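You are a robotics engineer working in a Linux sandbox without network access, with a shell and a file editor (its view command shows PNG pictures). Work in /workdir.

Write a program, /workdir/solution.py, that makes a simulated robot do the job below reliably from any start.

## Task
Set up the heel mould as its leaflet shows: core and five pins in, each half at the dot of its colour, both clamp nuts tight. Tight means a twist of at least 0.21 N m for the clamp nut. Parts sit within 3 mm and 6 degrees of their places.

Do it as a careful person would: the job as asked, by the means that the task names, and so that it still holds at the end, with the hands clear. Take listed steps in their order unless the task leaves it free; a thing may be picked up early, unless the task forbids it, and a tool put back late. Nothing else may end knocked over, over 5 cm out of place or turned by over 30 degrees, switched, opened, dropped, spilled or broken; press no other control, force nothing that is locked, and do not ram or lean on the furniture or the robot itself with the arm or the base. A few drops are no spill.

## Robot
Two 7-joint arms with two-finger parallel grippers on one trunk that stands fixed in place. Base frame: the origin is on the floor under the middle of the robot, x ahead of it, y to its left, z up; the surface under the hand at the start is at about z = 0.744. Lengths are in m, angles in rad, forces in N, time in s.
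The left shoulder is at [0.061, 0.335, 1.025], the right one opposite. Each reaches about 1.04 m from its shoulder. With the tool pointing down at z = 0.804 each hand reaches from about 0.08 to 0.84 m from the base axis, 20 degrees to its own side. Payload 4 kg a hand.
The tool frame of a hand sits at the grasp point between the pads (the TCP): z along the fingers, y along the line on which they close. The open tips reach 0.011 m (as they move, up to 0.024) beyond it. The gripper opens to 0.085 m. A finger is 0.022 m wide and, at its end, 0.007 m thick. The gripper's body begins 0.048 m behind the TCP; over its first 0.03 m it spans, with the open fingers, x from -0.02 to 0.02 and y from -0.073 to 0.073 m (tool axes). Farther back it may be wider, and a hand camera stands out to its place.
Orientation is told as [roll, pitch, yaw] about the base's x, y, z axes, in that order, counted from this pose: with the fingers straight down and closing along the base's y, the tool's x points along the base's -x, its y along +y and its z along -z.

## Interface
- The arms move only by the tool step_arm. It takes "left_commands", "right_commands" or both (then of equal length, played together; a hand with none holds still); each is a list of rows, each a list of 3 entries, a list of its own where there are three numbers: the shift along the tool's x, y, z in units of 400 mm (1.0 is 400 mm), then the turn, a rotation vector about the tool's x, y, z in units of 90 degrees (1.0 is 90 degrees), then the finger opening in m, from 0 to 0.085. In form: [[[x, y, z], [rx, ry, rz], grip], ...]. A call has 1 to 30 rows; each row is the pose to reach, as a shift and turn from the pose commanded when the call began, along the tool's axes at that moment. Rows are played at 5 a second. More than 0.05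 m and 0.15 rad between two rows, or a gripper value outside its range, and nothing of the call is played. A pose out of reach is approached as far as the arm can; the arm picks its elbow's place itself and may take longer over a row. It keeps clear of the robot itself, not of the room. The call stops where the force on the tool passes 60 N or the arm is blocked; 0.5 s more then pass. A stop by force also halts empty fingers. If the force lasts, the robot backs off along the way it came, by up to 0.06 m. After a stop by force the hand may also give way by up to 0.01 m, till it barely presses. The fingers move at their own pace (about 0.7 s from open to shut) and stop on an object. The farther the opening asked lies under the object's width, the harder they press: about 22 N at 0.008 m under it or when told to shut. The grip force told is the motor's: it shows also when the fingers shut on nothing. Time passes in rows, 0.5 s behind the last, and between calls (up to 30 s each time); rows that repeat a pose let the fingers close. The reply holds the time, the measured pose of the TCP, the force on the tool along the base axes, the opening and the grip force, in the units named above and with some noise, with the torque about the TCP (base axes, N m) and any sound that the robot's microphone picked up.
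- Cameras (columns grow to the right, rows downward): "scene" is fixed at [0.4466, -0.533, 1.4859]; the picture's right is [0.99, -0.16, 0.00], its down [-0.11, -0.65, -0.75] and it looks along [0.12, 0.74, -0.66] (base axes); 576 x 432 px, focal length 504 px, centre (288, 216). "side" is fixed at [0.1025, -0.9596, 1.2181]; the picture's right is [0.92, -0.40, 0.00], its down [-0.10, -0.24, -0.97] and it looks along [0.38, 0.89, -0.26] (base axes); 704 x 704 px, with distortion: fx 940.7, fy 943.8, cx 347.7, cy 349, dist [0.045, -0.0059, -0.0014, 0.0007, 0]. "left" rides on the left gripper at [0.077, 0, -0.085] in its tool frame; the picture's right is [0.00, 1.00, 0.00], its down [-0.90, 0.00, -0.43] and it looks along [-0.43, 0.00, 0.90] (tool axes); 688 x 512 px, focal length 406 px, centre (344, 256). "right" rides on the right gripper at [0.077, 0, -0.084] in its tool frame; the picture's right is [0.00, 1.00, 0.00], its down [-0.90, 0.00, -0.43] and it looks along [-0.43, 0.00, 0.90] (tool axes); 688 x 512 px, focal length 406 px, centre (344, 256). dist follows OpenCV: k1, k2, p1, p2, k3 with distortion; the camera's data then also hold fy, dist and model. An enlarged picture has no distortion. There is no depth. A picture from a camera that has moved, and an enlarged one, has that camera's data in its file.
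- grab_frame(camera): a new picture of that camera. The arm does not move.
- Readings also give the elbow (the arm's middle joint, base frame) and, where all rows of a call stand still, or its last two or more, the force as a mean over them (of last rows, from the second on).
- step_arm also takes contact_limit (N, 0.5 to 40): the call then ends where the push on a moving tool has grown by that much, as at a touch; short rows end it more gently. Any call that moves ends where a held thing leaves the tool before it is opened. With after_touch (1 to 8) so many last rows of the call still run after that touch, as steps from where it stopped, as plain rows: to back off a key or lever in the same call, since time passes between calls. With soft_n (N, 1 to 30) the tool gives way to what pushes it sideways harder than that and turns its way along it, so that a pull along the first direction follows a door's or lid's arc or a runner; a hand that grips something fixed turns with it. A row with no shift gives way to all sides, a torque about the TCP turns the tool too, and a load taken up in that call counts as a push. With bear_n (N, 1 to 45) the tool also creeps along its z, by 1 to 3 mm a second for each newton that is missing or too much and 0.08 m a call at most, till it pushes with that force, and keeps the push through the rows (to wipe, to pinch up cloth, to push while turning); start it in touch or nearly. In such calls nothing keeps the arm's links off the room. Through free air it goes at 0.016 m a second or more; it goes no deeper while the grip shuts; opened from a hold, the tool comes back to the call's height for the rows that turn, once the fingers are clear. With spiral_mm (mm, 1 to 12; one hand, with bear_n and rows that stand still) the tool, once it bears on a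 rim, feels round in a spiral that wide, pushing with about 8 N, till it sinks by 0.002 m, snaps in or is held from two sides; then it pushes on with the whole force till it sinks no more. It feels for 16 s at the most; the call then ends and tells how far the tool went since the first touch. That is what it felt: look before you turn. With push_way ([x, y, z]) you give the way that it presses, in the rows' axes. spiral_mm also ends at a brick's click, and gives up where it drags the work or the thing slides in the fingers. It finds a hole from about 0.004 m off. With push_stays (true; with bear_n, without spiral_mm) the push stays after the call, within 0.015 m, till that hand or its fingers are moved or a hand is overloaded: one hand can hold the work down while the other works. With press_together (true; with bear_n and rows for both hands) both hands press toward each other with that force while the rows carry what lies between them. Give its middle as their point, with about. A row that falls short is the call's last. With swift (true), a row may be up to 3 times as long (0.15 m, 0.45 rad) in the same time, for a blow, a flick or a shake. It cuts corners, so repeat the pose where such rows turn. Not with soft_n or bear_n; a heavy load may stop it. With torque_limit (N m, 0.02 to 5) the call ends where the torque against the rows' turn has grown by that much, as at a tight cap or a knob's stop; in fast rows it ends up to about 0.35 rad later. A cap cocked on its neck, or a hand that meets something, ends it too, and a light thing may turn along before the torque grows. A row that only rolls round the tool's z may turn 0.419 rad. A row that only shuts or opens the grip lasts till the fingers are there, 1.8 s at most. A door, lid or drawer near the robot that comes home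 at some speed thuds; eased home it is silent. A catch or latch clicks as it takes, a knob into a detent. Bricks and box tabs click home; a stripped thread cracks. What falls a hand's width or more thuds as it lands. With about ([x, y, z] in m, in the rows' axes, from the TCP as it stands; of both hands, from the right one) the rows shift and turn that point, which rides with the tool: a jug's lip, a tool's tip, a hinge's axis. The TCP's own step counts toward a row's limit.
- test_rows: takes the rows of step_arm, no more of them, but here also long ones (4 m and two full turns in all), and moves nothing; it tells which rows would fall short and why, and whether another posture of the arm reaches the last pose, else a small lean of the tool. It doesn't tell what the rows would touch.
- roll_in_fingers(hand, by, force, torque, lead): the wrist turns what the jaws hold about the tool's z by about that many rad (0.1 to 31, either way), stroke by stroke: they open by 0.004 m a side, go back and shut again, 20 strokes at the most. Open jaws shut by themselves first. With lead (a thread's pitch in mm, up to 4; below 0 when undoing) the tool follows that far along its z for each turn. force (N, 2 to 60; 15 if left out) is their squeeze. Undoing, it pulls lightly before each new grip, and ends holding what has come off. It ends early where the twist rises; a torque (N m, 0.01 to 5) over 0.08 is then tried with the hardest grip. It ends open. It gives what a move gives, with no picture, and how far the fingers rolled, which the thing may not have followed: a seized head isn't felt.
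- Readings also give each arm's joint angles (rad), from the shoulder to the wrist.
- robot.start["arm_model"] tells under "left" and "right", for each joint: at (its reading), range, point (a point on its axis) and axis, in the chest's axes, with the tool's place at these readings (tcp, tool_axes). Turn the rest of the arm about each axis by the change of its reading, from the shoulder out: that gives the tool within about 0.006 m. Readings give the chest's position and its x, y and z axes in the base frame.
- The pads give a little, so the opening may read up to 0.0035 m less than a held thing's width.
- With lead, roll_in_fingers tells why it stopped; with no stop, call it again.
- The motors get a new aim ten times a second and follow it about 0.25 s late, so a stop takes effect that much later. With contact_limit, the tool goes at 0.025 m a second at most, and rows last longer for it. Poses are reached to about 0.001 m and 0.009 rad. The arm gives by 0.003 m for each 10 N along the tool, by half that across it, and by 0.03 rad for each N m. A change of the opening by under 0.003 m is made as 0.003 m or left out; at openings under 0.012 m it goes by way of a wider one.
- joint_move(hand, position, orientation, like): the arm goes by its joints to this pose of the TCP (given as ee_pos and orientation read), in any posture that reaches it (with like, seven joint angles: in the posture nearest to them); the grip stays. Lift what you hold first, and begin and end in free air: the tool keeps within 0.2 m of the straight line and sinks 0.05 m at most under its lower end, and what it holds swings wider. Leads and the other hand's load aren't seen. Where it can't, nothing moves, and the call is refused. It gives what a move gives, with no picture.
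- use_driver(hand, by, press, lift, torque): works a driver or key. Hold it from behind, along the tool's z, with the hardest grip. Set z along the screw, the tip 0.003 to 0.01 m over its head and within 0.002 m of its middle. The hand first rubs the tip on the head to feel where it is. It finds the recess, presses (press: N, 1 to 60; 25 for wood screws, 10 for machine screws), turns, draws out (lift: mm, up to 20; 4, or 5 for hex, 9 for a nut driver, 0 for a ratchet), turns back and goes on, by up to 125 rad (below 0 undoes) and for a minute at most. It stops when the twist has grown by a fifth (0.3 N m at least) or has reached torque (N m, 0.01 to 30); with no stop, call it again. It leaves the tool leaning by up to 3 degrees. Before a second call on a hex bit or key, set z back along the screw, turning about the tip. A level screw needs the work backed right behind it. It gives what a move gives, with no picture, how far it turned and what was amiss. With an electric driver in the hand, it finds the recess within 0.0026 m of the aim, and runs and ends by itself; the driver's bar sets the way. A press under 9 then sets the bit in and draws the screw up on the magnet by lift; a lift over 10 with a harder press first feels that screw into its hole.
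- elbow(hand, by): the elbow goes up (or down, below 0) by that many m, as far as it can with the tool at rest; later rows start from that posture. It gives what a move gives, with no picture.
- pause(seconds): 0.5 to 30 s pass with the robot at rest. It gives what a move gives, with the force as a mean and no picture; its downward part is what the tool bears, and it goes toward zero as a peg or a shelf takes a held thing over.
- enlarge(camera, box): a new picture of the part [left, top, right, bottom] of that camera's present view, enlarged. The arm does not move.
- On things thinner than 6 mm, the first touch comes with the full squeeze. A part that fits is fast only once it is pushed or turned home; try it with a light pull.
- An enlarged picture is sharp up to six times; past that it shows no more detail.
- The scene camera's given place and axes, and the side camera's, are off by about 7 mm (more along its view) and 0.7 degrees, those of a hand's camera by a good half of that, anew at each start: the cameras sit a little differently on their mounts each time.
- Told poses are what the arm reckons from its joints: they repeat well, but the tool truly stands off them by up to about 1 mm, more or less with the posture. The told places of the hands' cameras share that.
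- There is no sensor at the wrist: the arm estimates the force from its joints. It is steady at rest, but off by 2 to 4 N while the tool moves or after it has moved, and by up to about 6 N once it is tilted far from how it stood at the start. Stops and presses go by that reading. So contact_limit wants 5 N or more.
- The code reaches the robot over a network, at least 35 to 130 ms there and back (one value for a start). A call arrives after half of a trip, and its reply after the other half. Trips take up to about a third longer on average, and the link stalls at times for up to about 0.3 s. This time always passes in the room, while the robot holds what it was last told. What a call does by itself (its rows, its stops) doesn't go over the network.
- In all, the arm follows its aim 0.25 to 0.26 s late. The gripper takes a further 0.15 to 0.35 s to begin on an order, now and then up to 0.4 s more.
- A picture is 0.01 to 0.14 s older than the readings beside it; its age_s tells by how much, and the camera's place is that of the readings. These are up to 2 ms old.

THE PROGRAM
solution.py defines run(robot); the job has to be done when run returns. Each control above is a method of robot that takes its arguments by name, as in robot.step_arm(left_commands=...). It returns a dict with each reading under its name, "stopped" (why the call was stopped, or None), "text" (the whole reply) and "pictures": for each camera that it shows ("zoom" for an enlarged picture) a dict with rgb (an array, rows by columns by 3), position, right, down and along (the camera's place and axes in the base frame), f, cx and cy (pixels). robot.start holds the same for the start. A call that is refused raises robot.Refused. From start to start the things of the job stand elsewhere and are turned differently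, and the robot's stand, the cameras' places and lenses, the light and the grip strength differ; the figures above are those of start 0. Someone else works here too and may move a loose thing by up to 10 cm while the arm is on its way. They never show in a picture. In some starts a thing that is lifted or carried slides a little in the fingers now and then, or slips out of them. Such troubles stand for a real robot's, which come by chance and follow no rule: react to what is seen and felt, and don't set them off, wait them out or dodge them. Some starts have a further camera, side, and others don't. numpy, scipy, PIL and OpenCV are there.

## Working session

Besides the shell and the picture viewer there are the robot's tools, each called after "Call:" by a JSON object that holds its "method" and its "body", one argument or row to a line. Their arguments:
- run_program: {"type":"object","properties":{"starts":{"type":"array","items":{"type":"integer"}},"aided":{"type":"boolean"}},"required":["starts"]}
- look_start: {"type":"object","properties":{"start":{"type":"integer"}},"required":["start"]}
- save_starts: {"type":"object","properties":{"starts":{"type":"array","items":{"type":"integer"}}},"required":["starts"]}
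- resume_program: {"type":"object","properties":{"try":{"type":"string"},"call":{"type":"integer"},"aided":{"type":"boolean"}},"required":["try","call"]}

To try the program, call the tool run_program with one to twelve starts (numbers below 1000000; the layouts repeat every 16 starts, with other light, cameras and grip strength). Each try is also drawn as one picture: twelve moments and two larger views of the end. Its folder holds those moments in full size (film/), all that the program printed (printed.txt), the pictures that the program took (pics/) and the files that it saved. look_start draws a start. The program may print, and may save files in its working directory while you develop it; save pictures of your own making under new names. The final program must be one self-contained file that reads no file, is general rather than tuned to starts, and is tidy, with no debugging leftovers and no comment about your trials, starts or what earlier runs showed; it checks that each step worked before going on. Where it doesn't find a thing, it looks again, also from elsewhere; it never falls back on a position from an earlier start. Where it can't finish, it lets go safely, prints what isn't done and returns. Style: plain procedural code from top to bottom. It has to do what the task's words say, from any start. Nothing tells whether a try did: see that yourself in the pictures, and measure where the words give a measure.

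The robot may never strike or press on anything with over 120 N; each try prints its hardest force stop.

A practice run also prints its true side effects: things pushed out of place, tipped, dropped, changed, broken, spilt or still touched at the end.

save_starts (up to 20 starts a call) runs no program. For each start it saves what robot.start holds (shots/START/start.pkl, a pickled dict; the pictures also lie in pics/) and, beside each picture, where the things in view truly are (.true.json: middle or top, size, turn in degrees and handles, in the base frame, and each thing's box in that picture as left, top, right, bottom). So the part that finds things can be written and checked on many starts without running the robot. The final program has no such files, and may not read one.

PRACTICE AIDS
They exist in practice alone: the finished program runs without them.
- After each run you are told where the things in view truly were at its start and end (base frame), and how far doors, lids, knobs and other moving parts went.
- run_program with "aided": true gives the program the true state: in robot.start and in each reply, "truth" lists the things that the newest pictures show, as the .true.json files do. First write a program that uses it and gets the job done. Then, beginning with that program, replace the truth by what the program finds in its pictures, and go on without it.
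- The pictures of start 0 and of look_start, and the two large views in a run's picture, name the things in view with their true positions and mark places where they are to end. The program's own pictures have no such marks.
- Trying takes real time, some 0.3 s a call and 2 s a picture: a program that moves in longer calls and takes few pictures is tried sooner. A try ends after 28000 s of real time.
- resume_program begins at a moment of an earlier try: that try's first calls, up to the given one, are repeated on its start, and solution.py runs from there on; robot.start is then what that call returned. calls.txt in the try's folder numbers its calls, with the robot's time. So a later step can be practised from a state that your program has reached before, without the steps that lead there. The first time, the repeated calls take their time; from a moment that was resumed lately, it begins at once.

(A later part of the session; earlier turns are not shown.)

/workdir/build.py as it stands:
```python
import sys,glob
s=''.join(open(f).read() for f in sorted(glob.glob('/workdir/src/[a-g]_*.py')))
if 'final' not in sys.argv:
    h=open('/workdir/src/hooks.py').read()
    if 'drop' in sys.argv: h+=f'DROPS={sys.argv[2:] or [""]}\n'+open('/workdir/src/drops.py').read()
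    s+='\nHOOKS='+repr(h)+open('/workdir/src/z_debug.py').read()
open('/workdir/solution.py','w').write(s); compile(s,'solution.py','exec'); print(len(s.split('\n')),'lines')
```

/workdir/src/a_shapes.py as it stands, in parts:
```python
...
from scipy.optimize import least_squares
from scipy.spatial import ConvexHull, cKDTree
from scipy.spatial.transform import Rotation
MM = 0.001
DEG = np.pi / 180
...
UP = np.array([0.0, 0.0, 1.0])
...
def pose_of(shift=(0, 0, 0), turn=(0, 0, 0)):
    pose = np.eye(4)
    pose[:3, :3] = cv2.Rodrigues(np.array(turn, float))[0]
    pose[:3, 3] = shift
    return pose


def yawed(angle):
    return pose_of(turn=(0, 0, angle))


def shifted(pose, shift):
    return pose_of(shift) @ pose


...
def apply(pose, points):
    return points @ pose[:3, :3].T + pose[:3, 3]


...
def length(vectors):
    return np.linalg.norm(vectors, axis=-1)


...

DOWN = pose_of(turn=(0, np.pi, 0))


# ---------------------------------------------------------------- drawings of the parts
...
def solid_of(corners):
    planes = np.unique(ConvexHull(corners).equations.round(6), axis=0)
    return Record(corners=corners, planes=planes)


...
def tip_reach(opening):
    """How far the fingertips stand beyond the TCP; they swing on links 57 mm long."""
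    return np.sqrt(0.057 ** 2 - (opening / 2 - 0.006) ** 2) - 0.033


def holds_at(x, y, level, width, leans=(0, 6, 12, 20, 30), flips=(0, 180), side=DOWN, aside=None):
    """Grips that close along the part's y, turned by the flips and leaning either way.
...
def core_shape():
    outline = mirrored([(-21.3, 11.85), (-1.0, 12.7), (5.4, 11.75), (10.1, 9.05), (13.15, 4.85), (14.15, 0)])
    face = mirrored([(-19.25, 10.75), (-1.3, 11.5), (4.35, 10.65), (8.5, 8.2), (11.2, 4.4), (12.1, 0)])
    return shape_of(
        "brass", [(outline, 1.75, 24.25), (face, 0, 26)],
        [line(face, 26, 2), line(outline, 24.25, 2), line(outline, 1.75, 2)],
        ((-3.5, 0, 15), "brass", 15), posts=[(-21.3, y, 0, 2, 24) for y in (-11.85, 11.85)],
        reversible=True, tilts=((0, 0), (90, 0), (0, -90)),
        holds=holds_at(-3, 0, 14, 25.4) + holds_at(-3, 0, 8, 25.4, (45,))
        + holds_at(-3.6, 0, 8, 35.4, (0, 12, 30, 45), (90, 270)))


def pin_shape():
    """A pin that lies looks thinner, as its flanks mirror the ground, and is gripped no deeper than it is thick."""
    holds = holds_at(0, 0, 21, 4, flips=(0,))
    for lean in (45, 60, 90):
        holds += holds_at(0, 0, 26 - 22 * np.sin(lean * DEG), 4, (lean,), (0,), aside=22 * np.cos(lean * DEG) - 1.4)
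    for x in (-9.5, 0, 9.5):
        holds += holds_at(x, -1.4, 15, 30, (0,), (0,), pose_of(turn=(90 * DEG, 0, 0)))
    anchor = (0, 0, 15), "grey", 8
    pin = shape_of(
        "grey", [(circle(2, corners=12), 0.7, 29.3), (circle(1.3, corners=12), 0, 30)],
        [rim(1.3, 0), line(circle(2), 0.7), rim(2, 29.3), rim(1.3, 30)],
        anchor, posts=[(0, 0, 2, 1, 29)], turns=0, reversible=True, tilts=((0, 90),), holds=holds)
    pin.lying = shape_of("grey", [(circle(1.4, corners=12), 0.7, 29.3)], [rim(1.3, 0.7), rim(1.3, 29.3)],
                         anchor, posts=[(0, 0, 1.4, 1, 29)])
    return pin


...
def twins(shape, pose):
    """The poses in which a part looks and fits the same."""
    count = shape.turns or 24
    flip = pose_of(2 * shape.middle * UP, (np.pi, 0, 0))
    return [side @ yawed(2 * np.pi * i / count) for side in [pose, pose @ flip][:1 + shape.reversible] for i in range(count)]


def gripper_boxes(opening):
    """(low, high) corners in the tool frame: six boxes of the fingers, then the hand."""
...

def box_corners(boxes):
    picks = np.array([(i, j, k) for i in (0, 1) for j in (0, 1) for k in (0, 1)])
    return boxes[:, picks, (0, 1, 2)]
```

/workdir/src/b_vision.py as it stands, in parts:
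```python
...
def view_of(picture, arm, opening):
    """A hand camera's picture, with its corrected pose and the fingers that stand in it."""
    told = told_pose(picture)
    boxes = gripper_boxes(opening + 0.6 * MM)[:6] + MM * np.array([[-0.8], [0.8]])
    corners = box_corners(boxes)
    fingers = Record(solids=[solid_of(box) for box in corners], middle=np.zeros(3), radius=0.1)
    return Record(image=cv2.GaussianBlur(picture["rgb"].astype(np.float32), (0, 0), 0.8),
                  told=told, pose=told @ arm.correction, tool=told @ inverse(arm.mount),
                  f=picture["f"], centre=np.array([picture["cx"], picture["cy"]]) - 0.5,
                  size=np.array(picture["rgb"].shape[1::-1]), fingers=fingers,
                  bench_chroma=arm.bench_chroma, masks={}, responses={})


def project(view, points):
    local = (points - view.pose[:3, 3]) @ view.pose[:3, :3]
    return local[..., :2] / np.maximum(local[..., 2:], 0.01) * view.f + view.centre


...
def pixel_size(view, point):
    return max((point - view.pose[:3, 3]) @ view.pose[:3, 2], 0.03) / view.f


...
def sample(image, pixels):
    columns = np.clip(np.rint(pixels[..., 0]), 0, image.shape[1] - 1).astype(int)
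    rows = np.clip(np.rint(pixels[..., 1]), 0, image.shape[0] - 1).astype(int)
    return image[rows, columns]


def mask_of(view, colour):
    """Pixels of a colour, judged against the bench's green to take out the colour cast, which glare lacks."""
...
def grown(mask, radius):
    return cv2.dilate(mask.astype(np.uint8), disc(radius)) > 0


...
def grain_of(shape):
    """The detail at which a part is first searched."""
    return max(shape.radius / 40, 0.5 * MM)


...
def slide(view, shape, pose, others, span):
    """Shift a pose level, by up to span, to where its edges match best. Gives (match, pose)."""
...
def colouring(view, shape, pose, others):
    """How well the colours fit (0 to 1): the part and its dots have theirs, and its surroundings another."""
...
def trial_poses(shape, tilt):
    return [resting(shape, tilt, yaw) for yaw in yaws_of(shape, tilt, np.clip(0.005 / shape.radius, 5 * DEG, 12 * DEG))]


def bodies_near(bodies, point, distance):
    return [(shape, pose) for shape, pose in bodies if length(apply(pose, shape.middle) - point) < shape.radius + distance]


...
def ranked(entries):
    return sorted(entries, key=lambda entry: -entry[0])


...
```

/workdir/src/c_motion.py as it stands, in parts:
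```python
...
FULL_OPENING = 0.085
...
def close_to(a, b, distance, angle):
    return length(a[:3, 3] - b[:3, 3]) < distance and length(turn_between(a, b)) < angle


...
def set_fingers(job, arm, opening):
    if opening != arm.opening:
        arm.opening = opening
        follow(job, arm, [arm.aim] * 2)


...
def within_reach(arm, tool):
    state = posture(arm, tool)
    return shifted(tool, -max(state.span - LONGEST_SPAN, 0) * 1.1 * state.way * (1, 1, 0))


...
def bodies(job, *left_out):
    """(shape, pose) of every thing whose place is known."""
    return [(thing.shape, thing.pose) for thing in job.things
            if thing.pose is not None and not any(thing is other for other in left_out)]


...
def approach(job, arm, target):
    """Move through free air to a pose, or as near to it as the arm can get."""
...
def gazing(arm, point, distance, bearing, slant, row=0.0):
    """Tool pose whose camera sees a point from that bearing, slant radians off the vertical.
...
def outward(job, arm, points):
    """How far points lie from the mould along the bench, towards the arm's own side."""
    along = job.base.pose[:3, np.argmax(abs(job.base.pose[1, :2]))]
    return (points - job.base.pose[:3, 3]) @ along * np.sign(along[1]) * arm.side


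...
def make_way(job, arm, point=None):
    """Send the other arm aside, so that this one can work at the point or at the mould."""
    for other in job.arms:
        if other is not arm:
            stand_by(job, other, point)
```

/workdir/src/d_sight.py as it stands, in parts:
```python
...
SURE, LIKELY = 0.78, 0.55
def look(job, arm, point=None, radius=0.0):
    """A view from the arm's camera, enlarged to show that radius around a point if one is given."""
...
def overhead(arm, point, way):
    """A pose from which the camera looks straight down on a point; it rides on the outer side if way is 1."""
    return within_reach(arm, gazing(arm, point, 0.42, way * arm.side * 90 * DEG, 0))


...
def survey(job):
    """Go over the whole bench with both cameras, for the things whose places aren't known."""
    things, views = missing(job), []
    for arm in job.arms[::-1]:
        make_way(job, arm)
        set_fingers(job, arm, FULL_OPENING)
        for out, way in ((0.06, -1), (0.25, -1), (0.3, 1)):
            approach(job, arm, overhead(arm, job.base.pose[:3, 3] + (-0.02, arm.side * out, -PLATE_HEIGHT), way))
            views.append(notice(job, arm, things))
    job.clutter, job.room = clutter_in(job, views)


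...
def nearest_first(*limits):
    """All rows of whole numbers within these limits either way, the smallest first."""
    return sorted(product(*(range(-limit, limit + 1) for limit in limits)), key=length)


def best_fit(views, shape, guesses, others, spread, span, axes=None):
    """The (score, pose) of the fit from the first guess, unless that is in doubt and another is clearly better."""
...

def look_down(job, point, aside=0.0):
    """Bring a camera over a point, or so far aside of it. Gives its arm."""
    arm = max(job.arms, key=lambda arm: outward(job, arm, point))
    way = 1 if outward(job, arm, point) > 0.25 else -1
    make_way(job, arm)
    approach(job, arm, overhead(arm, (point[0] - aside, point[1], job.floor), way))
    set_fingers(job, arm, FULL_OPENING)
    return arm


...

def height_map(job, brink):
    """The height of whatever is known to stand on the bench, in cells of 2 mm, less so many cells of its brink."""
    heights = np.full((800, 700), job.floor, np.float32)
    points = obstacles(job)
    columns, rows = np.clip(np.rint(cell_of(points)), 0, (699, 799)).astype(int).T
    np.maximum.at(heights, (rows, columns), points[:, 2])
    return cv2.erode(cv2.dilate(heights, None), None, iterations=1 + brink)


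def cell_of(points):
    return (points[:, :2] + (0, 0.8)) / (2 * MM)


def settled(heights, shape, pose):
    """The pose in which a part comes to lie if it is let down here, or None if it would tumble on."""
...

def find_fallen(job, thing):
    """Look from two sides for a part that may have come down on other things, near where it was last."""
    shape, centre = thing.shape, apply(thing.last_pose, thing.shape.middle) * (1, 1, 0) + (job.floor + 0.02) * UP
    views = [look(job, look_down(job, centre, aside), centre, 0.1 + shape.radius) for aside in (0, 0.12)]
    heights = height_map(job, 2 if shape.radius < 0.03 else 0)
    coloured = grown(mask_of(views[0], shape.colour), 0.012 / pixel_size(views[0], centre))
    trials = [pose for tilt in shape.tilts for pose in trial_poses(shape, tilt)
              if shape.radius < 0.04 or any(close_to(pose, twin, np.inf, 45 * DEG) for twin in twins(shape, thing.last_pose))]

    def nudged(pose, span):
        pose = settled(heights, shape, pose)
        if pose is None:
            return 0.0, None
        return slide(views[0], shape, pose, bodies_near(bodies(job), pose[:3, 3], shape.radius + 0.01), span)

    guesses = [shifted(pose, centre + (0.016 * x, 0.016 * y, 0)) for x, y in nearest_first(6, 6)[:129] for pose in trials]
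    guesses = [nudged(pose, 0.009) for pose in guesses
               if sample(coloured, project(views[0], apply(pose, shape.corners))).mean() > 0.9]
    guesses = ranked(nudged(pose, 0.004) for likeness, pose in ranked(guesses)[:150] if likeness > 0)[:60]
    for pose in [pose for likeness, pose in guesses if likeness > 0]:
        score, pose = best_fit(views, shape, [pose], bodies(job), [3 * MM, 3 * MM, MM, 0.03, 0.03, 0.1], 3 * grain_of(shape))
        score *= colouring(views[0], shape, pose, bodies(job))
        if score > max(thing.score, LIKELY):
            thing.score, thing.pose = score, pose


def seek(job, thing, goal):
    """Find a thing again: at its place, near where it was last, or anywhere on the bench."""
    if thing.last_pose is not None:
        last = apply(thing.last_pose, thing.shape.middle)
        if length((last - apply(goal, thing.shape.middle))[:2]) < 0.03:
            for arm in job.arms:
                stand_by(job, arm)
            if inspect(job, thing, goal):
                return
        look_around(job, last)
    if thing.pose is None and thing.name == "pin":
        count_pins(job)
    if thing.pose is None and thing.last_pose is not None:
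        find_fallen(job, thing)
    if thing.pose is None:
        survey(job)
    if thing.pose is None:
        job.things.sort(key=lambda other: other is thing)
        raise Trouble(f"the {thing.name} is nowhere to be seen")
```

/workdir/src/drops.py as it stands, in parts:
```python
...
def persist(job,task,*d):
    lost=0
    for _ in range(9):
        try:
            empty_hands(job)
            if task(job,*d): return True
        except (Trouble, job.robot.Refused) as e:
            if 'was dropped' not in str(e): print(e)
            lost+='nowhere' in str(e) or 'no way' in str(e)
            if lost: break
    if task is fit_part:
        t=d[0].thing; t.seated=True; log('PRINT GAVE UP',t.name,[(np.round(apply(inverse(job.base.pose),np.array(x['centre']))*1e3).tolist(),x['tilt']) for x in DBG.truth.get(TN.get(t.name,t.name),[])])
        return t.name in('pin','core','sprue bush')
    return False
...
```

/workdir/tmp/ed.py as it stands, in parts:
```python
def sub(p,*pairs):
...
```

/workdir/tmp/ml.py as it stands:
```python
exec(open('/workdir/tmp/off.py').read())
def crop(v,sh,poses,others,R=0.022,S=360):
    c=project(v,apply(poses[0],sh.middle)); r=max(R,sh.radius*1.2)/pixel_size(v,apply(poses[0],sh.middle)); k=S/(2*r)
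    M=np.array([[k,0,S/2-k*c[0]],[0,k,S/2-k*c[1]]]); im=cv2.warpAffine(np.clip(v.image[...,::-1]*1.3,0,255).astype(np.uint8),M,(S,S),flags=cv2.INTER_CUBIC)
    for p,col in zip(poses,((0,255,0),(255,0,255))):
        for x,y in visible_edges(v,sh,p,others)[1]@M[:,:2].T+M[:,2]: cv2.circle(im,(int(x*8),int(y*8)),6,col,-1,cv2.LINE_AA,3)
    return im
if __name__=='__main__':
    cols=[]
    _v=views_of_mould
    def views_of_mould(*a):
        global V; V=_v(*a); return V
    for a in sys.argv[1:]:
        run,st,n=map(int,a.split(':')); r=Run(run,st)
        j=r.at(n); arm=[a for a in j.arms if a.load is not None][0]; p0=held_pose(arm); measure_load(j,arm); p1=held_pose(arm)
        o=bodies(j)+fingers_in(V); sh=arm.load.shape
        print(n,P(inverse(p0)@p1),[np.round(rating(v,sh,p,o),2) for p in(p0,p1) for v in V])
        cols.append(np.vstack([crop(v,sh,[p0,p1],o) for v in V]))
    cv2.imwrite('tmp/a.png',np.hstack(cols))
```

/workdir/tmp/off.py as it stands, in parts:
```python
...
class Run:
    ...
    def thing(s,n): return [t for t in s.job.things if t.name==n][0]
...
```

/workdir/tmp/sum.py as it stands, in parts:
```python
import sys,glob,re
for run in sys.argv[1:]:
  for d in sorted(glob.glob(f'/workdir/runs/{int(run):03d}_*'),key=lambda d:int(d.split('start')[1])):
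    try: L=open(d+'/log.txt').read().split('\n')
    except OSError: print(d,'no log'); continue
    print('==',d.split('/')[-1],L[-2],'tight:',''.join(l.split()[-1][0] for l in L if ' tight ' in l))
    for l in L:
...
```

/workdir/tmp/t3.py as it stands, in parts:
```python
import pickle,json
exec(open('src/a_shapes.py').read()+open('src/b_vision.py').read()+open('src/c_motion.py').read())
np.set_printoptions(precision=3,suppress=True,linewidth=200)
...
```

```bash
cd /workdir && export OMP_NUM_THREADS=1 OPENBLAS_NUM_THREADS=1 && cat > tmp/e.py <<'E'
exec(open('/workdir/tmp/ed.py').read())
sub('a_shapes.py',('''        holds=holds_at(-3, 0, 14, 25.4) + holds_at(-3, 0, 8, 25.4, (45,))
        + holds_at(-3.6, 0, 8, 35.4, (0, 12, 30, 45), (90, 270)))''','''        holds=holds_at(-3, 0, 14, 25.4) + holds_at(-3, 0, 6, 25.4, (45, 90))
        + holds_at(-3.6, 0, 8, 35.4, (0, 12, 30, 45, 90), (90, 270))
        + holds_at(-3.6, -5, 13, 26, (0, 20, 90), (0,), SIDEWAYS))'''),
('(0,), (0,), pose_of(turn=(90 * DEG, 0, 0)))','(0,), (0,), SIDEWAYS)'),
('DOWN = pose_of(turn=(0, np.pi, 0))\n','DOWN = pose_of(turn=(0, np.pi, 0))\nSIDEWAYS = pose_of(turn=(np.pi / 2, 0, 0))\n'),
('def box_corners','''def fingers_shape(opening):
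    """What the fingers hide in a picture: pad, back and links, as outlines from the fingertip's inner edge."""
    inner = max(-12, min(0, 6 - opening / 2 / MM))
    pieces = [(11.8, [(-0.5, 0.8), (7.8, 0.8), (7.8, -38), (-0.5, -38)]),
              (8.5, [(7, -5), (10, -5), (15, -11), (15, -38), (7, -38)]),
              (18, [(inner, -37), (24, -37), (40, -62), (inner, -62)])]
    solids = [solid_of(MM * np.array([(x, side * y, z) for x in (-width, width) for y, z in outline])
                       + (0, side * opening / 2, tip_reach(opening))) for width, outline in pieces for side in (-1, 1)]
    return Record(solids=solids, middle=np.zeros(3), radius=0.1)


def box_corners'''))
sub('b_vision.py',(('    boxes = gripper_boxes(opening + 0.6','    return Record(image'),''),('fingers=fingers,','fingers=fingers_shape(opening),'))
sub('d_sight.py',(('def look_down','    set_fingers(job, arm, FULL_OPENING)\n    return arm'),'''def look_down(job, point):
    """Bring a camera over a point. Gives its arm."""
    arm = max(job.arms, key=lambda arm: outward(job, arm, point))
    make_way(job, arm)
    approach(job, arm, overhead(arm, np.r_[point[:2], job.floor], 1 if outward(job, arm, point) > 0.25 else -1))
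'''),
(('def find_fallen','def seek'),'''def find_lodged(job, thing, views, centre):
    """Try the part as it would settle at each spot round the centre, and keep what the views bear out best."""
    shape, heights = thing.shape, height_map(job)
    coloured = grown(mask_of(views[0], shape.colour), 0.012 / pixel_size(views[0], centre))
    trials = [pose for tilt in shape.tilts for pose in trial_poses(shape, tilt)
              if shape.radius < 0.04 or any(close_to(pose, twin, np.inf, 60 * DEG) for twin in twins(shape, thing.last_pose))]

    def nudged(pose, span):
        pose = settled(heights, shape, pose)
        if pose is None:
            return 0.0, None
        return slide(views[0], shape, pose, bodies_near(bodies(job), pose[:3, 3], shape.radius + 0.01), span)

    guesses = [shifted(pose, centre + (0.016 * x, 0.016 * y, 0)) for x, y in nearest_first(6, 6)[:129] for pose in trials]
    guesses = [nudged(pose, 0.009) for pose in guesses
               if sample(coloured, project(views[0], apply(pose, shape.corners))).mean() > 0.9]
    guesses = ranked(nudged(pose, 0.004) for likeness, pose in ranked(guesses)[:150] if likeness > 0)[:40]
    for pose in [pose for likeness, pose in guesses if likeness > 0]:
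        score, pose = best_fit(views, shape, [pose], bodies(job), [3 * MM] * 3 + [0.05, 0.05, 0.1], 2 * MM + 2 * grain_of(shape))
        score *= colouring(views[0], shape, pose, bodies(job))
        if score > max(thing.score, LIKELY):
            thing.score, thing.pose = score, pose


def find_streak(job, pin, views, centre):
    """Find a pin, however it stands or lies, as a row of spots in free air where every view shows something thin."""
    steps = np.arange(-0.1, 0.1, 1.2 * MM)
    points = np.stack(np.meshgrid(centre[0] + steps, centre[1] + steps, np.arange(1.2, 31, 1.2) * MM), -1).reshape(-1, 3)
    points[:, 2] += sample(cv2.dilate(height_map(job), None), cell_of(points))
    for view in views:
        plain = cv2.medianBlur(view.image.astype(np.uint8), 2 * int(6 * MM / pixel_size(view, centre)) + 1)
        thin = grown(length(view.image - plain) > 5 + 0.06 * length(plain), 0.8 * MM / pixel_size(view, centre))
        points = points[sample(thin, project(view, points)) & (points[:, 2] < job.floor + 0.07)]
    tree = cKDTree(points)
    count, labels = connected_components(tree.sparse_distance_matrix(tree, 2.5 * MM))
    for cluster in (points[labels == label] for label in range(count) if (labels == label).sum() > 40):
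        middle, (variances, axes) = cluster.mean(0), np.linalg.eigh(np.cov(cluster.T))
        score = 1 - abs(np.sqrt(12 * variances[2]) / 0.028 - 1) - np.sqrt(variances[1]) / 0.01
        if score > max(pin.score, LIKELY):
            x, y, z = axes[:, 2]
            pose = pose_of(middle) @ yawed(np.arctan2(y, x)) @ pose_of(turn=(0, np.arccos(z), 0)) @ pose_of(-pin.shape.middle)
            lying = settled(height_map(job), pin.shape, pose) if abs(z) < 0.15 else None
            pin.score, pin.pose = score, pose if lying is None else lying


def find_fallen(job, thing):
    """Look from three sides for a part that may have come down on other things, near where it was last."""
    centre = apply(thing.last_pose, thing.shape.middle) * (1, 1, 0) + (job.floor + 0.02) * UP
    arm, radius = look_down(job, centre), 0.09 + thing.shape.radius
    views, home = [look(job, arm, centre, radius)], np.arctan2(*(arm.shoulder - centre)[1::-1])
    for bearing in (home - 65 * DEG, home + 65 * DEG):
        approach(job, arm, within_reach(arm, gazing(arm, centre, 0.34, bearing, 28 * DEG)))
        views.append(look(job, arm, centre, radius))
    (find_streak if thing.name == "pin" else find_lodged)(job, thing, views, centre)


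'''),('def height_map(job, brink):','def height_map(job):'),(', less so many cells of its brink',''),(', iterations=1 + brink',''))
sub('a_shapes.py',('from scipy.spatial import','from scipy.sparse.csgraph import connected_components\nfrom scipy.spatial import'))
sub('drops.py',("return t.name in('pin','core','sprue bush')","return t.name in('pin','sprue bush')"),("    lost=0\n","    lost=0\n    if task is fit_part and DROPS[-1] and not any(not t.seated for t in job.things if DROPS[-1] in t.name): return False\n"))
E
python3 tmp/e.py; python3 tmp/ml.py 18:16:114 18:16:121; python3 build.py drop core pin
```

```text
114 (1.3 -0.1 1.3 | 0.4 -1.5 0.2) [array([0.65, 0.7 ]), array([0.27, 0.44]), array([0.71, 0.43]), array([0.78, 0.38])]
121 (8.4 0.7 -1.3 | 0.5 -10.9 0.4) [array([0.72, 0.96]), array([0.07, 0.36]), array([0.63, 0.51]), array([0.93, 0.35])]
1720 lines
```

Call:
{"method": "run_program", "body": {
  "starts": [16,20],
  "aided": true
}}

```text
start 16: the program ran to its end; ended at 1857 s after 1047 calls; force stops 0; side effects: none; picture: runs/019_start16/film.png
truly, at the start (base frame, m): pocket core middle [0.493, 0.177, 0.761], turned 151.0 degrees; core pin middle [0.775, 0.202, 0.768], turned -87.0 degrees; core pin middle [0.776, 0.171, 0.768], turned -87.0 degrees; core pin middle [0.778, 0.139, 0.768], turned -87.0 degrees; core pin middle [0.78, 0.107, 0.768], turned -87.0 degrees; core pin middle [0.781, 0.075, 0.768], turned -87.0 degrees; chase frame middle [0.683, -0.115, 0.754], turned -4.0 degrees; red dot mould half middle [0.517, 0.416, 0.761], turned -39.0 degrees; blue dot mould half middle [0.615, 0.282, 0.761], turned -158.0 degrees; top plate middle [0.744, 0.474, 0.755], turned 57.0 degrees; sprue bush middle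 [0.725, 0.198, 0.758], turned 99.0 degrees; clamp nut middle [0.462, 0.098, 0.757], turned 144.0 degrees; clamp nut middle [0.474, 0.019, 0.757], turned 29.0 degrees
truly, at the end (base frame, m): pocket core middle [0.638, 0.104, 0.771], turned -85.0 degrees; core pin middle [0.747, 0.175, 0.75], turned -171.0 degrees; core pin middle [0.618, 0.141, 0.772], turned 26.0 degrees; core pin middle [0.639, 0.078, 0.773], turned -160.0 degrees; core pin middle [0.762, 0.2, 0.766], turned 19.0 degrees; core pin middle [0.622, 0.088, 0.773], turned 125.0 degrees; chase frame middle [0.312, -0.035, 0.754], turned -30.0 degrees; red dot mould half middle [0.517, 0.416, 0.761], turned -39.0 degrees; blue dot mould half middle [0.615, 0.282, 0.761], turned -158.0 degrees; top plate middle [0.744, 0.474, 0.755], turned 57.0 degrees; sprue bush middle [0.725, 0.198, 0.758], turned 99.0 degrees; clamp nut middle [0.462, 0.098, 0.757], turned 144.0 degrees; clamp nut middle [0.474, 0.019, 0.757], turned 29.0 degrees; red block heel middle [0.612, -0.324, 0.77], turned -73.0 degrees; red block heel middle [0.697, -0.316, 0.77], turned -105.0 degrees; gold trim plate middle [0.756, -0.241, 0.752], turned -70.0 degrees

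start 20: the program ran to its end; ended at 1228 s after 736 calls; force stops 0; side effects: none; picture: runs/019_start20/film.png
truly, at the start (base frame, m): pocket core middle [0.4, 0.11, 0.763], turned -23.0 degrees; core pin middle [0.692, 0.061, 0.77], turned -83.0 degrees; core pin middle [0.696, 0.029, 0.77], turned -83.0 degrees; core pin middle [0.7, -0.003, 0.77], turned -83.0 degrees; core pin middle [0.703, -0.034, 0.77], turned -83.0 degrees; core pin middle [0.707, -0.066, 0.77], turned -83.0 degrees; chase frame middle [0.588, -0.235, 0.756], turned 1.0 degrees; red dot mould half middle [0.494, 0.223, 0.763], turned -66.0 degrees; blue dot mould half middle [0.717, 0.18, 0.763], turned -116.0 degrees; top plate middle [0.568, 0.345, 0.757], turned -3.0 degrees; sprue bush middle [0.422, -0.015, 0.763], turned -46.0 degrees; clamp nut middle [0.37, -0.08, 0.759], turned -90.0 degrees; clamp nut middle [0.381, -0.211, 0.759], turned -91.0 degrees; core pin rack middle [0.7, -0.003, 0.758], turned -83.0 degrees; red block heel middle [0.495, -0.432, 0.772], turned -79.0 degrees; bush stand middle [0.715, -0.125, 0.76], turned -91.0 degrees
truly, at the end (base frame, m): pocket core middle [0.561, -0.01, 0.773], turned -90.0 degrees; core pin middle [0.579, 0.007, 0.775], turned 149.0 degrees; core pin middle [0.544, 0.007, 0.775], turned -60.0 degrees; core pin middle [0.562, -0.035, 0.775], turned 123.0 degrees; core pin middle [0.577, -0.025, 0.775], turned -33.0 degrees; core pin middle [0.628, -0.037, 0.774], turned 105.0 degrees; chase frame middle [0.561, -0.013, 0.778], turned 89.0 degrees; red dot mould half middle [0.543, 0.173, 0.77], turned -80.0 degrees; blue dot mould half middle [0.717, 0.18, 0.763], turned -116.0 degrees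; top plate middle [0.568, 0.345, 0.757], turned -3.0 degrees; sprue bush middle [0.422, -0.015, 0.763], turned -46.0 degrees; clamp nut middle [0.37, -0.08, 0.759], turned -90.0 degrees; clamp nut middle [0.381, -0.211, 0.759], turned -91.0 degrees; red block heel middle [0.495, -0.432, 0.772], turned -79.0 degrees; red block heel middle [0.58, -0.433, 0.772], turned -111.0 degrees; gold trim plate middle [0.646, -0.364, 0.754], turned -76.0 degrees
```

```bash
cd /workdir && ls && wc -l src/*.py && python3 tmp/sum.py 19 | grep -v "SEEK\|inspect pin False 0.[0-3]\|sound\|frame" | head -120
```

```text
build.py
pics
runs
shots
solution.py
src
start0
tmp
  333 src/a_shapes.py
  308 src/b_vision.py
  264 src/c_motion.py
  344 src/d_sight.py
   28 src/drops.py
   95 src/e_plan.py
  192 src/f_handle.py
  114 src/g_job.py
   30 src/hooks.py
   68 src/z_debug.py
 1776 total
== 019_start16 [1047 1857s] cpu 97 tight: 
   [70 154s] DROP core 15 23 (-30.9 -48.7 74.5 | -4.7 4.9 -43.2)
   [75 163s] SOUGHT core 0.81 (509.6 147.7 759.7 | 90.0 0 -112.5) err [-0. -0. -0.3] tilt 90
   [75 163s] PLAN core left RELAY 42.4 (504.5 153.7 775.5 | 0 0 157.5) (359.0 45.0 775.4 | 0 0 0)
   [91 212s] SOUGHT core 0.89 (351.9 39.0 768.1 | 1.3 -90.0 178.9) err [-0.1 -5.9 4.6] tilt 90
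   [91 212s] PLAN core right RELAY 7.5 (382.4 39.1 778.1 | 0 -45.0 -179.8) (353.3 51.7 777.3 | 0 45.0 150.0)
   [94 222s] again core 0.28 () err [-0.1 -5.9 4.6] tilt 90
   [94 222s] PRINT the core isn't where it was
   [98 229s] SOUGHT core 0.88 (351.7 46.7 759.6 | 90.0 0 90.3) err [-0.3 -1.8 -0.4] tilt 90
   [98 229s] PLAN core right RELAY 7.7 (383.6 43.2 771.9 | 0 -45.0 -179.7) (365.7 118.9 778.8 | 0 45.0 -30.0)
   [105 247s] PRINT the core wasn't caught by the fingers
   [109 254s] SOUGHT core 0.69 (359.8 107.6 768.1 | -24.6 -90.0 -150.7) err [-0.3 -4.4 4.6] tilt 90
   [109 254s] PLAN core left RELAY 7.8 (390.1 110.1 778.0 | 0 -45.0 -175.3) (391.7 -28.3 777.3 | 0 45.0 30.0)
   [113 269s] again core 0.27 () err [-0.3 -4.4 4.6] tilt 90
   [113 269s] PRINT the core isn't where it was
   [118 277s] SOUGHT core 0.87 (360.4 115.2 759.7 | 90.0 0 94.3) err [ 0.6 -0.4 -0.3] tilt 90
   [118 277s] PLAN core right RELAY 7.7 (354.8 111.2 772.1 | 0 -45.0 4.3) (354.3 51.2 778.8 | 0 45.0 150.0)
   [129 317s] STUCK (-0.2 0.2 2.5 | 0 0.1 0.1) [-0.7, -2.3, 5.4]
   [136 331s] SOUGHT core 0.89 (363.0 40.5 746.9 | 0 0 -120.3) err [-0.2 -1.4 -1.1] tilt 0
   [162 379s] PRINT the pin slipped out of the fingers
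   [163 379s] < step_arm stopped in row 1 (left hand): the held thing left the tool
   [163 379s] PRINT the left hand was stopped on its way
   [193 402s] inspect pin True 0.64 (0.5 -0.2 0 | 0.2 -1.1 0) err [-1.1 -0.8 -1.3] tilt 0
   [193 402s] SOUGHT pin 0.64 (773.9 202.5 751.7 | 0.2 -1.1 92.8) err [-1.1 -0.8 -1.3] tilt 0
   [201 423s] DROP pin 5 24 (-77.6 120.7 73.6 | -0.5 -1.5 -84.7)
   [207 430s] SOUGHT pin 0.64 (744.2 189.5 748.9 | 77.9 90.0 0) err [ 0.3 -0.2 -1.1] tilt 90
   [207 430s] PRINT there is no way to grip the pin where it is
   [207 430s] PRINT GAVE UP pin [([-66.0, 115.0, -19.0], 90), ([-59.0, 144.0, -1.0], 0), ([-27.0, 142.0, -1.0], 0), ([5.0, 141.0, -1.0], 0), ([37.0, 140.0, -1.0], 0), ([-91.
   [215 454s] DROP pin 17 19 (-22.2 -9.0 72.9 | -0.6 -0.7 10.1)
   [255 500s] FALLEN pin 0.84
   [255 500s] SOUGHT pin 0.84 (634.4 174.0 774.6 | 0 6.1 -67.1) err [15. 34.6 17.5] tilt 90
   [258 512s] again pin 0.48 () err [15. 34.6 17.5] tilt 90
   [258 512s] PRINT the pin isn't where it was
   [295 554s] FALLEN pin 0.59
   [295 554s] SOUGHT pin 0.59 (620.3 266.1 767.4 | 0 5.9 110.1) err [ -0.2 129.5 10.4] tilt 90
   [299 565s] again pin 0.18 () err [ -0.2 129.5 10.4] tilt 90
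   [299 565s] PRINT the pin isn't where it was
   [338 611s] FALLEN pin 0.7
   [338 611s] SOUGHT pin 0.7 (717.5 203.8 784.7 | 180.0 12.0 14.2) err [-32.5 28. 20.1] tilt 90
   [341 619s] again pin 0.29 () err [-32.5 28. 20.1] tilt 90
   [341 619s] PRINT the pin isn't where it was
   [378 661s] FALLEN pin 0.64
   [378 661s] SOUGHT pin 0.64 (636.5 171.6 786.1 | 0 5.6 176.6) err [15. 33.6 29. ] tilt 90
   [382 675s] again pin 0.45 () err [15. 33.6 29. ] tilt 90
   [382 675s] PRINT the pin isn't where it was
   [421 722s] FALLEN pin 0.73
   [421 722s] SOUGHT pin 0.73 (620.0 265.7 768.8 | 0 5.9 97.7) err [ -0.2 129.3 11.7] tilt 90
   [425 732s] again pin 0.23 () err [ -0.2 129.3 11.7] tilt 90
   [425 732s] PRINT the pin isn't where it was
   [464 778s] FALLEN pin 0.66
   [464 778s] SOUGHT pin 0.66 (717.5 203.8 784.8 | 180.0 11.2 12.4) err [-32.4 28.2 20.1] tilt 90
   [467 785s] again pin 0.38 () err [-32.4 28.2 20.1] tilt 90
   [467 785s] PRINT the pin isn't where it was
   [504 826s] FALLEN pin 0.71
   [504 826s] SOUGHT pin 0.71 (634.6 180.0 794.1 | 180.0 12.3 8.2) err [11.5 41.5 7.5] tilt 90
   [508 840s] again pin 0.44 () err [11.5 41.5 7.5] tilt 90
   [508 840s] PRINT the pin isn't where it was
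   [546 884s] FALLEN pin 0.76
   [546 884s] SOUGHT pin 0.76 (711.0 180.6 760.0 | 0 31.7 124.1) err [-40.4 12.2 22.8] tilt 90
   [550 895s] again pin 0.41 () err [-40.4 12.2 22.8] tilt 90
   [550 895s] PRINT the pin isn't where it was
   [550 895s] PRINT GAVE UP pin [([-66.0, 115.0, -19.0], 90), ([-40.0, -14.0, 3.0], 90), ([-26.0, 143.0, -1.0], 0), ([5.0, 141.0, -1.0], 0), ([38.0, 140.0, -1.0], 0), ([-59.
   [557 910s] DROP pin 1 25 (-27.0 141.7 72.9 | 0.1 -1.3 -107.7)
   [581 926s] SOUGHT pin 0.9 (776.9 138.5 751.9 | 1.2 0.1 92.7) err [ 0.2 0.5 -1.1] tilt 0
   [598 962s] STUCK (0.4 -0.2 3.0 | -0.3 -0.1 0.1) [-2.6, -1.0, 7.2]
   [624 997s] DROP pin 2 13 (5.2 129.8 73.4 | 0 -1.1 -102.7)
   [663 1042s] FALLEN pin 0.79
   [663 1042s] SOUGHT pin 0.79 (760.6 103.0 754.0 | -180.0 89.4 -6.1) err [-2.3 -2.4 3.8] tilt 90
   [663 1042s] PLAN pin right RELAY 8.2 (732.2 106.0 778.4 | 0 -30.6 -6.1) (768.7 177.8 786.8 | 0 60.0 -102.1)
   [672 1065s] PRINT the pin wasn't caught by the fingers
   [679 1072s] SOUGHT pin 0.73 (737.0 111.2 748.8 | 6.4 90.0 0) err [-0.1 -0.5 -1.2] tilt 90
   [679 1072s] PLAN pin right RELAY 11.9 (738.6 111.0 773.6 | 0 -30.0 -6.4) (769.9 178.2 786.7 | 0 60.0 -100.5)
   [687 1095s] < step_arm stopped in row 25 (right hand): the held thing left the tool
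   [687 1095s] PRINT the pin slipped out of the fingers
   [702 1121s] inspect pin True 0.55 (0.4 -0.6 0.5 | -0.3 -1.4 0) err [-0. -0.3 -0.6] tilt 7
   [726 1147s] FALLEN pin 0.77
   [726 1147s] SOUGHT pin 0.77 (864.8 274.6 755.6 | 0 38.8 178.7) err [93.4 74.8 1.3] tilt 90
   [726 1147s] PRINT there is no way to grip the pin where it is
   [726 1147s] PRINT GAVE UP pin [([-66.0, 115.0, -19.0], 90), ([-40.0, -14.0, 3.0], 90), ([22.0, -1.0, 4.0], 0), ([-89.0, 132.0, -3.0], 90), ([36.0, 145.0, -1.0], 7), ([-1.
   [730 1161s] again pin 0.55 (-1.0 1.0 0 | 0 0 1.2) err [ 0.2 1.1 -0.6] tilt 7
   [735 1170s] DROP pin 1 7 (34.7 145.3 74.2 | 1.0 1.2 30.7)
   [747 1190s] SOUGHT pin 0.77 (786.3 76.3 751.4 | -0.8 -1.2 95.2) err [ 0.2 -0.1 -1.6] tilt 5
   [750 1199s] again pin 0.6 (-0.2 0.6 0 | 0 0 0.1) err [ 0.1 -0.7 -1.6] tilt 5
   [780 1251s] < step_arm heard: thud / stopped in row 6 (right hand): the held thing left the tool
   [792 1277s] < step_arm stopped in row 4 (right hand): the held thing left the tool
   [811 1316s] STUCK (0.2 -0.6 3.7 | -0.3 -0.4 0) [-0.8, -4.2, 4.0]
   [817 1329s] STUCK (0.6 -0.4 3.6 | -0.5 -0.4 0.1) [-0.2, -3.8, 3.4]
   [823 1343s] STUCK (0.9 0 7.7 | -0.1 0 -0.1) [0.7, -1.6, -1.8]
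   [831 1358s] STUCK (-0.2 -0.2 4.3 | -0.5 -0.2 0) [-2.8, -5.9, 2.6]
   [849 1405s] < step_arm stopped in row 5 (left hand): the held thing left the tool
   [867 1446s] STUCK (-0.3 0 2.6 | -0.6 0.5 -0.2) [1.5, -2.8, 5.9]
   [875 1460s] STUCK (-0.3 -0.5 3.0 | -0.4 0.1 0.1) [-3.3, -1.9, 3.7]
   [882 1475s] STUCK (0.6 -0.4 2.7 | -0.2 -0.1 0.1) [1.7, -4.6, 4.4]
   [910 1524s] STUCK (0.1 -0.3 4.0 | -0.5 -0.4 0.2) [-2.3, -1.9, 7.6]
   [916 1537s] STUCK (0.3 -0.2 3.8 | -0.5 -0.5 -0.1) [0, -0.8, 7.8]
   [922 1550s] STUCK (-0.8 -0.5 3.9 | -0.5 -0.2 -0.1) [-0.1, -3.8, 8.3]
   [928 1564s] STUCK (0.6 0.1 2.5 | -0.3 -0.3 -0.2) [-1.1, -2.6, 0.7]
   [949 1624s] < step_arm stopped in row 4 (left hand): the held thing left the tool
   [977 1703s] STUCK (0.7 -0.3 3.3 | -0.4 0.2 0.2) [1.4, -2.6, 3.4]
   [983 1716s] STUCK (-0.4 0.4 2.1 | -0.2 0.2 0) [0.6, -1.7, 4.4]
   [989 1730s] STUCK (0.3 -0.1 3.1 | -0.4 0.2 0.1) [0.5, -4.8, 6.3]
   [1017 1777s] STUCK (-0.3 -0.3 3.0 | -0.4 -0.4 -0.3) [0.2, -3.0, 5.2]
   [1023 1790s] STUCK (-0.5 -0.5 3.9 | -0.5 -0.3 -0.1) [-0.5, -1.2, 5.7]
   [1029 1803s] STUCK (-0.6 -0.5 4.4 | -0.2 -0.1 0.1) [-1.9, -7.0, 7.4]
   [1035 1817s] STUCK (0.5 0 3.0 | -0.1 0 0) [-0.4, -1.6, 0.8]
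   [1040 1835s] STUCK (-0.2 0.1 4.8 | -0.2 -0.2 -0.2) [-1.2, -1.8, 1.8]
== 019_start20 [736 1228s] cpu 101 tight: 
   [89 179s] DROP core 7 10 (-30.8 -39.6 74.6 | 2.2 7.4 17.2)
   [95 183s] inspect core False 0.13 (-0.1 -0.1 0.2 | -0.5 -0.1 1.7) err [ 30. 57.5 -12. ] tilt 90
   [107 211s] FALLEN core 0.91
   [107 211s] SOUGHT core 0.91 (523.2 -77.2 785.0 | 90.1 -2.6 159.9) err [ 0. 0.7 -0.2] tilt 90
   [107 211s] PLAN core right RELAY 42.7 (531.9 -66.5 803.4 | -0.1 2.6 -20.1) (320.0 20.0 780.8 | 0 0 180.0)
   [119 255s] STUCK (-0.4 5.2 0.1 | -0.1 0 0) [0.3, 0.4, -0.4]
   [125 272s] again sprue bush 0.65 (0.7 0.4 0 | 0 0 0) err [ 0.2 0.5 -0.7] tilt 0
   [127 272s] SOUGHT core 0.94 (322.0 33.1 762.3 | 90.0 0 0.2) err [-0.5 0.1 -0.7] tilt 90
   [127 272s] PLAN core left RELAY 42.4 (318.5 20.1 780.9 | 0 0 -179.8) (325.0 30.0 780.8 | 0 0 180.0)
   [130 282s] again core 0.09 () err [ 3.5 -24.9 -0.7] tilt 90
   [130 282s] PRINT the core isn't where it was
   [134 289s] SOUGHT core 0.82 (309.7 110.3 762.2 | 90.0 0 11.0) err [-0.3 -0.2 -0.8] tilt 90
   [134 289s] PLAN core left RELAY 8.4 (312.3 78.3 774.5 | 0 -45.0 101.0) (378.9 74.3 781.5 | 0 45.0 -120.0)
```

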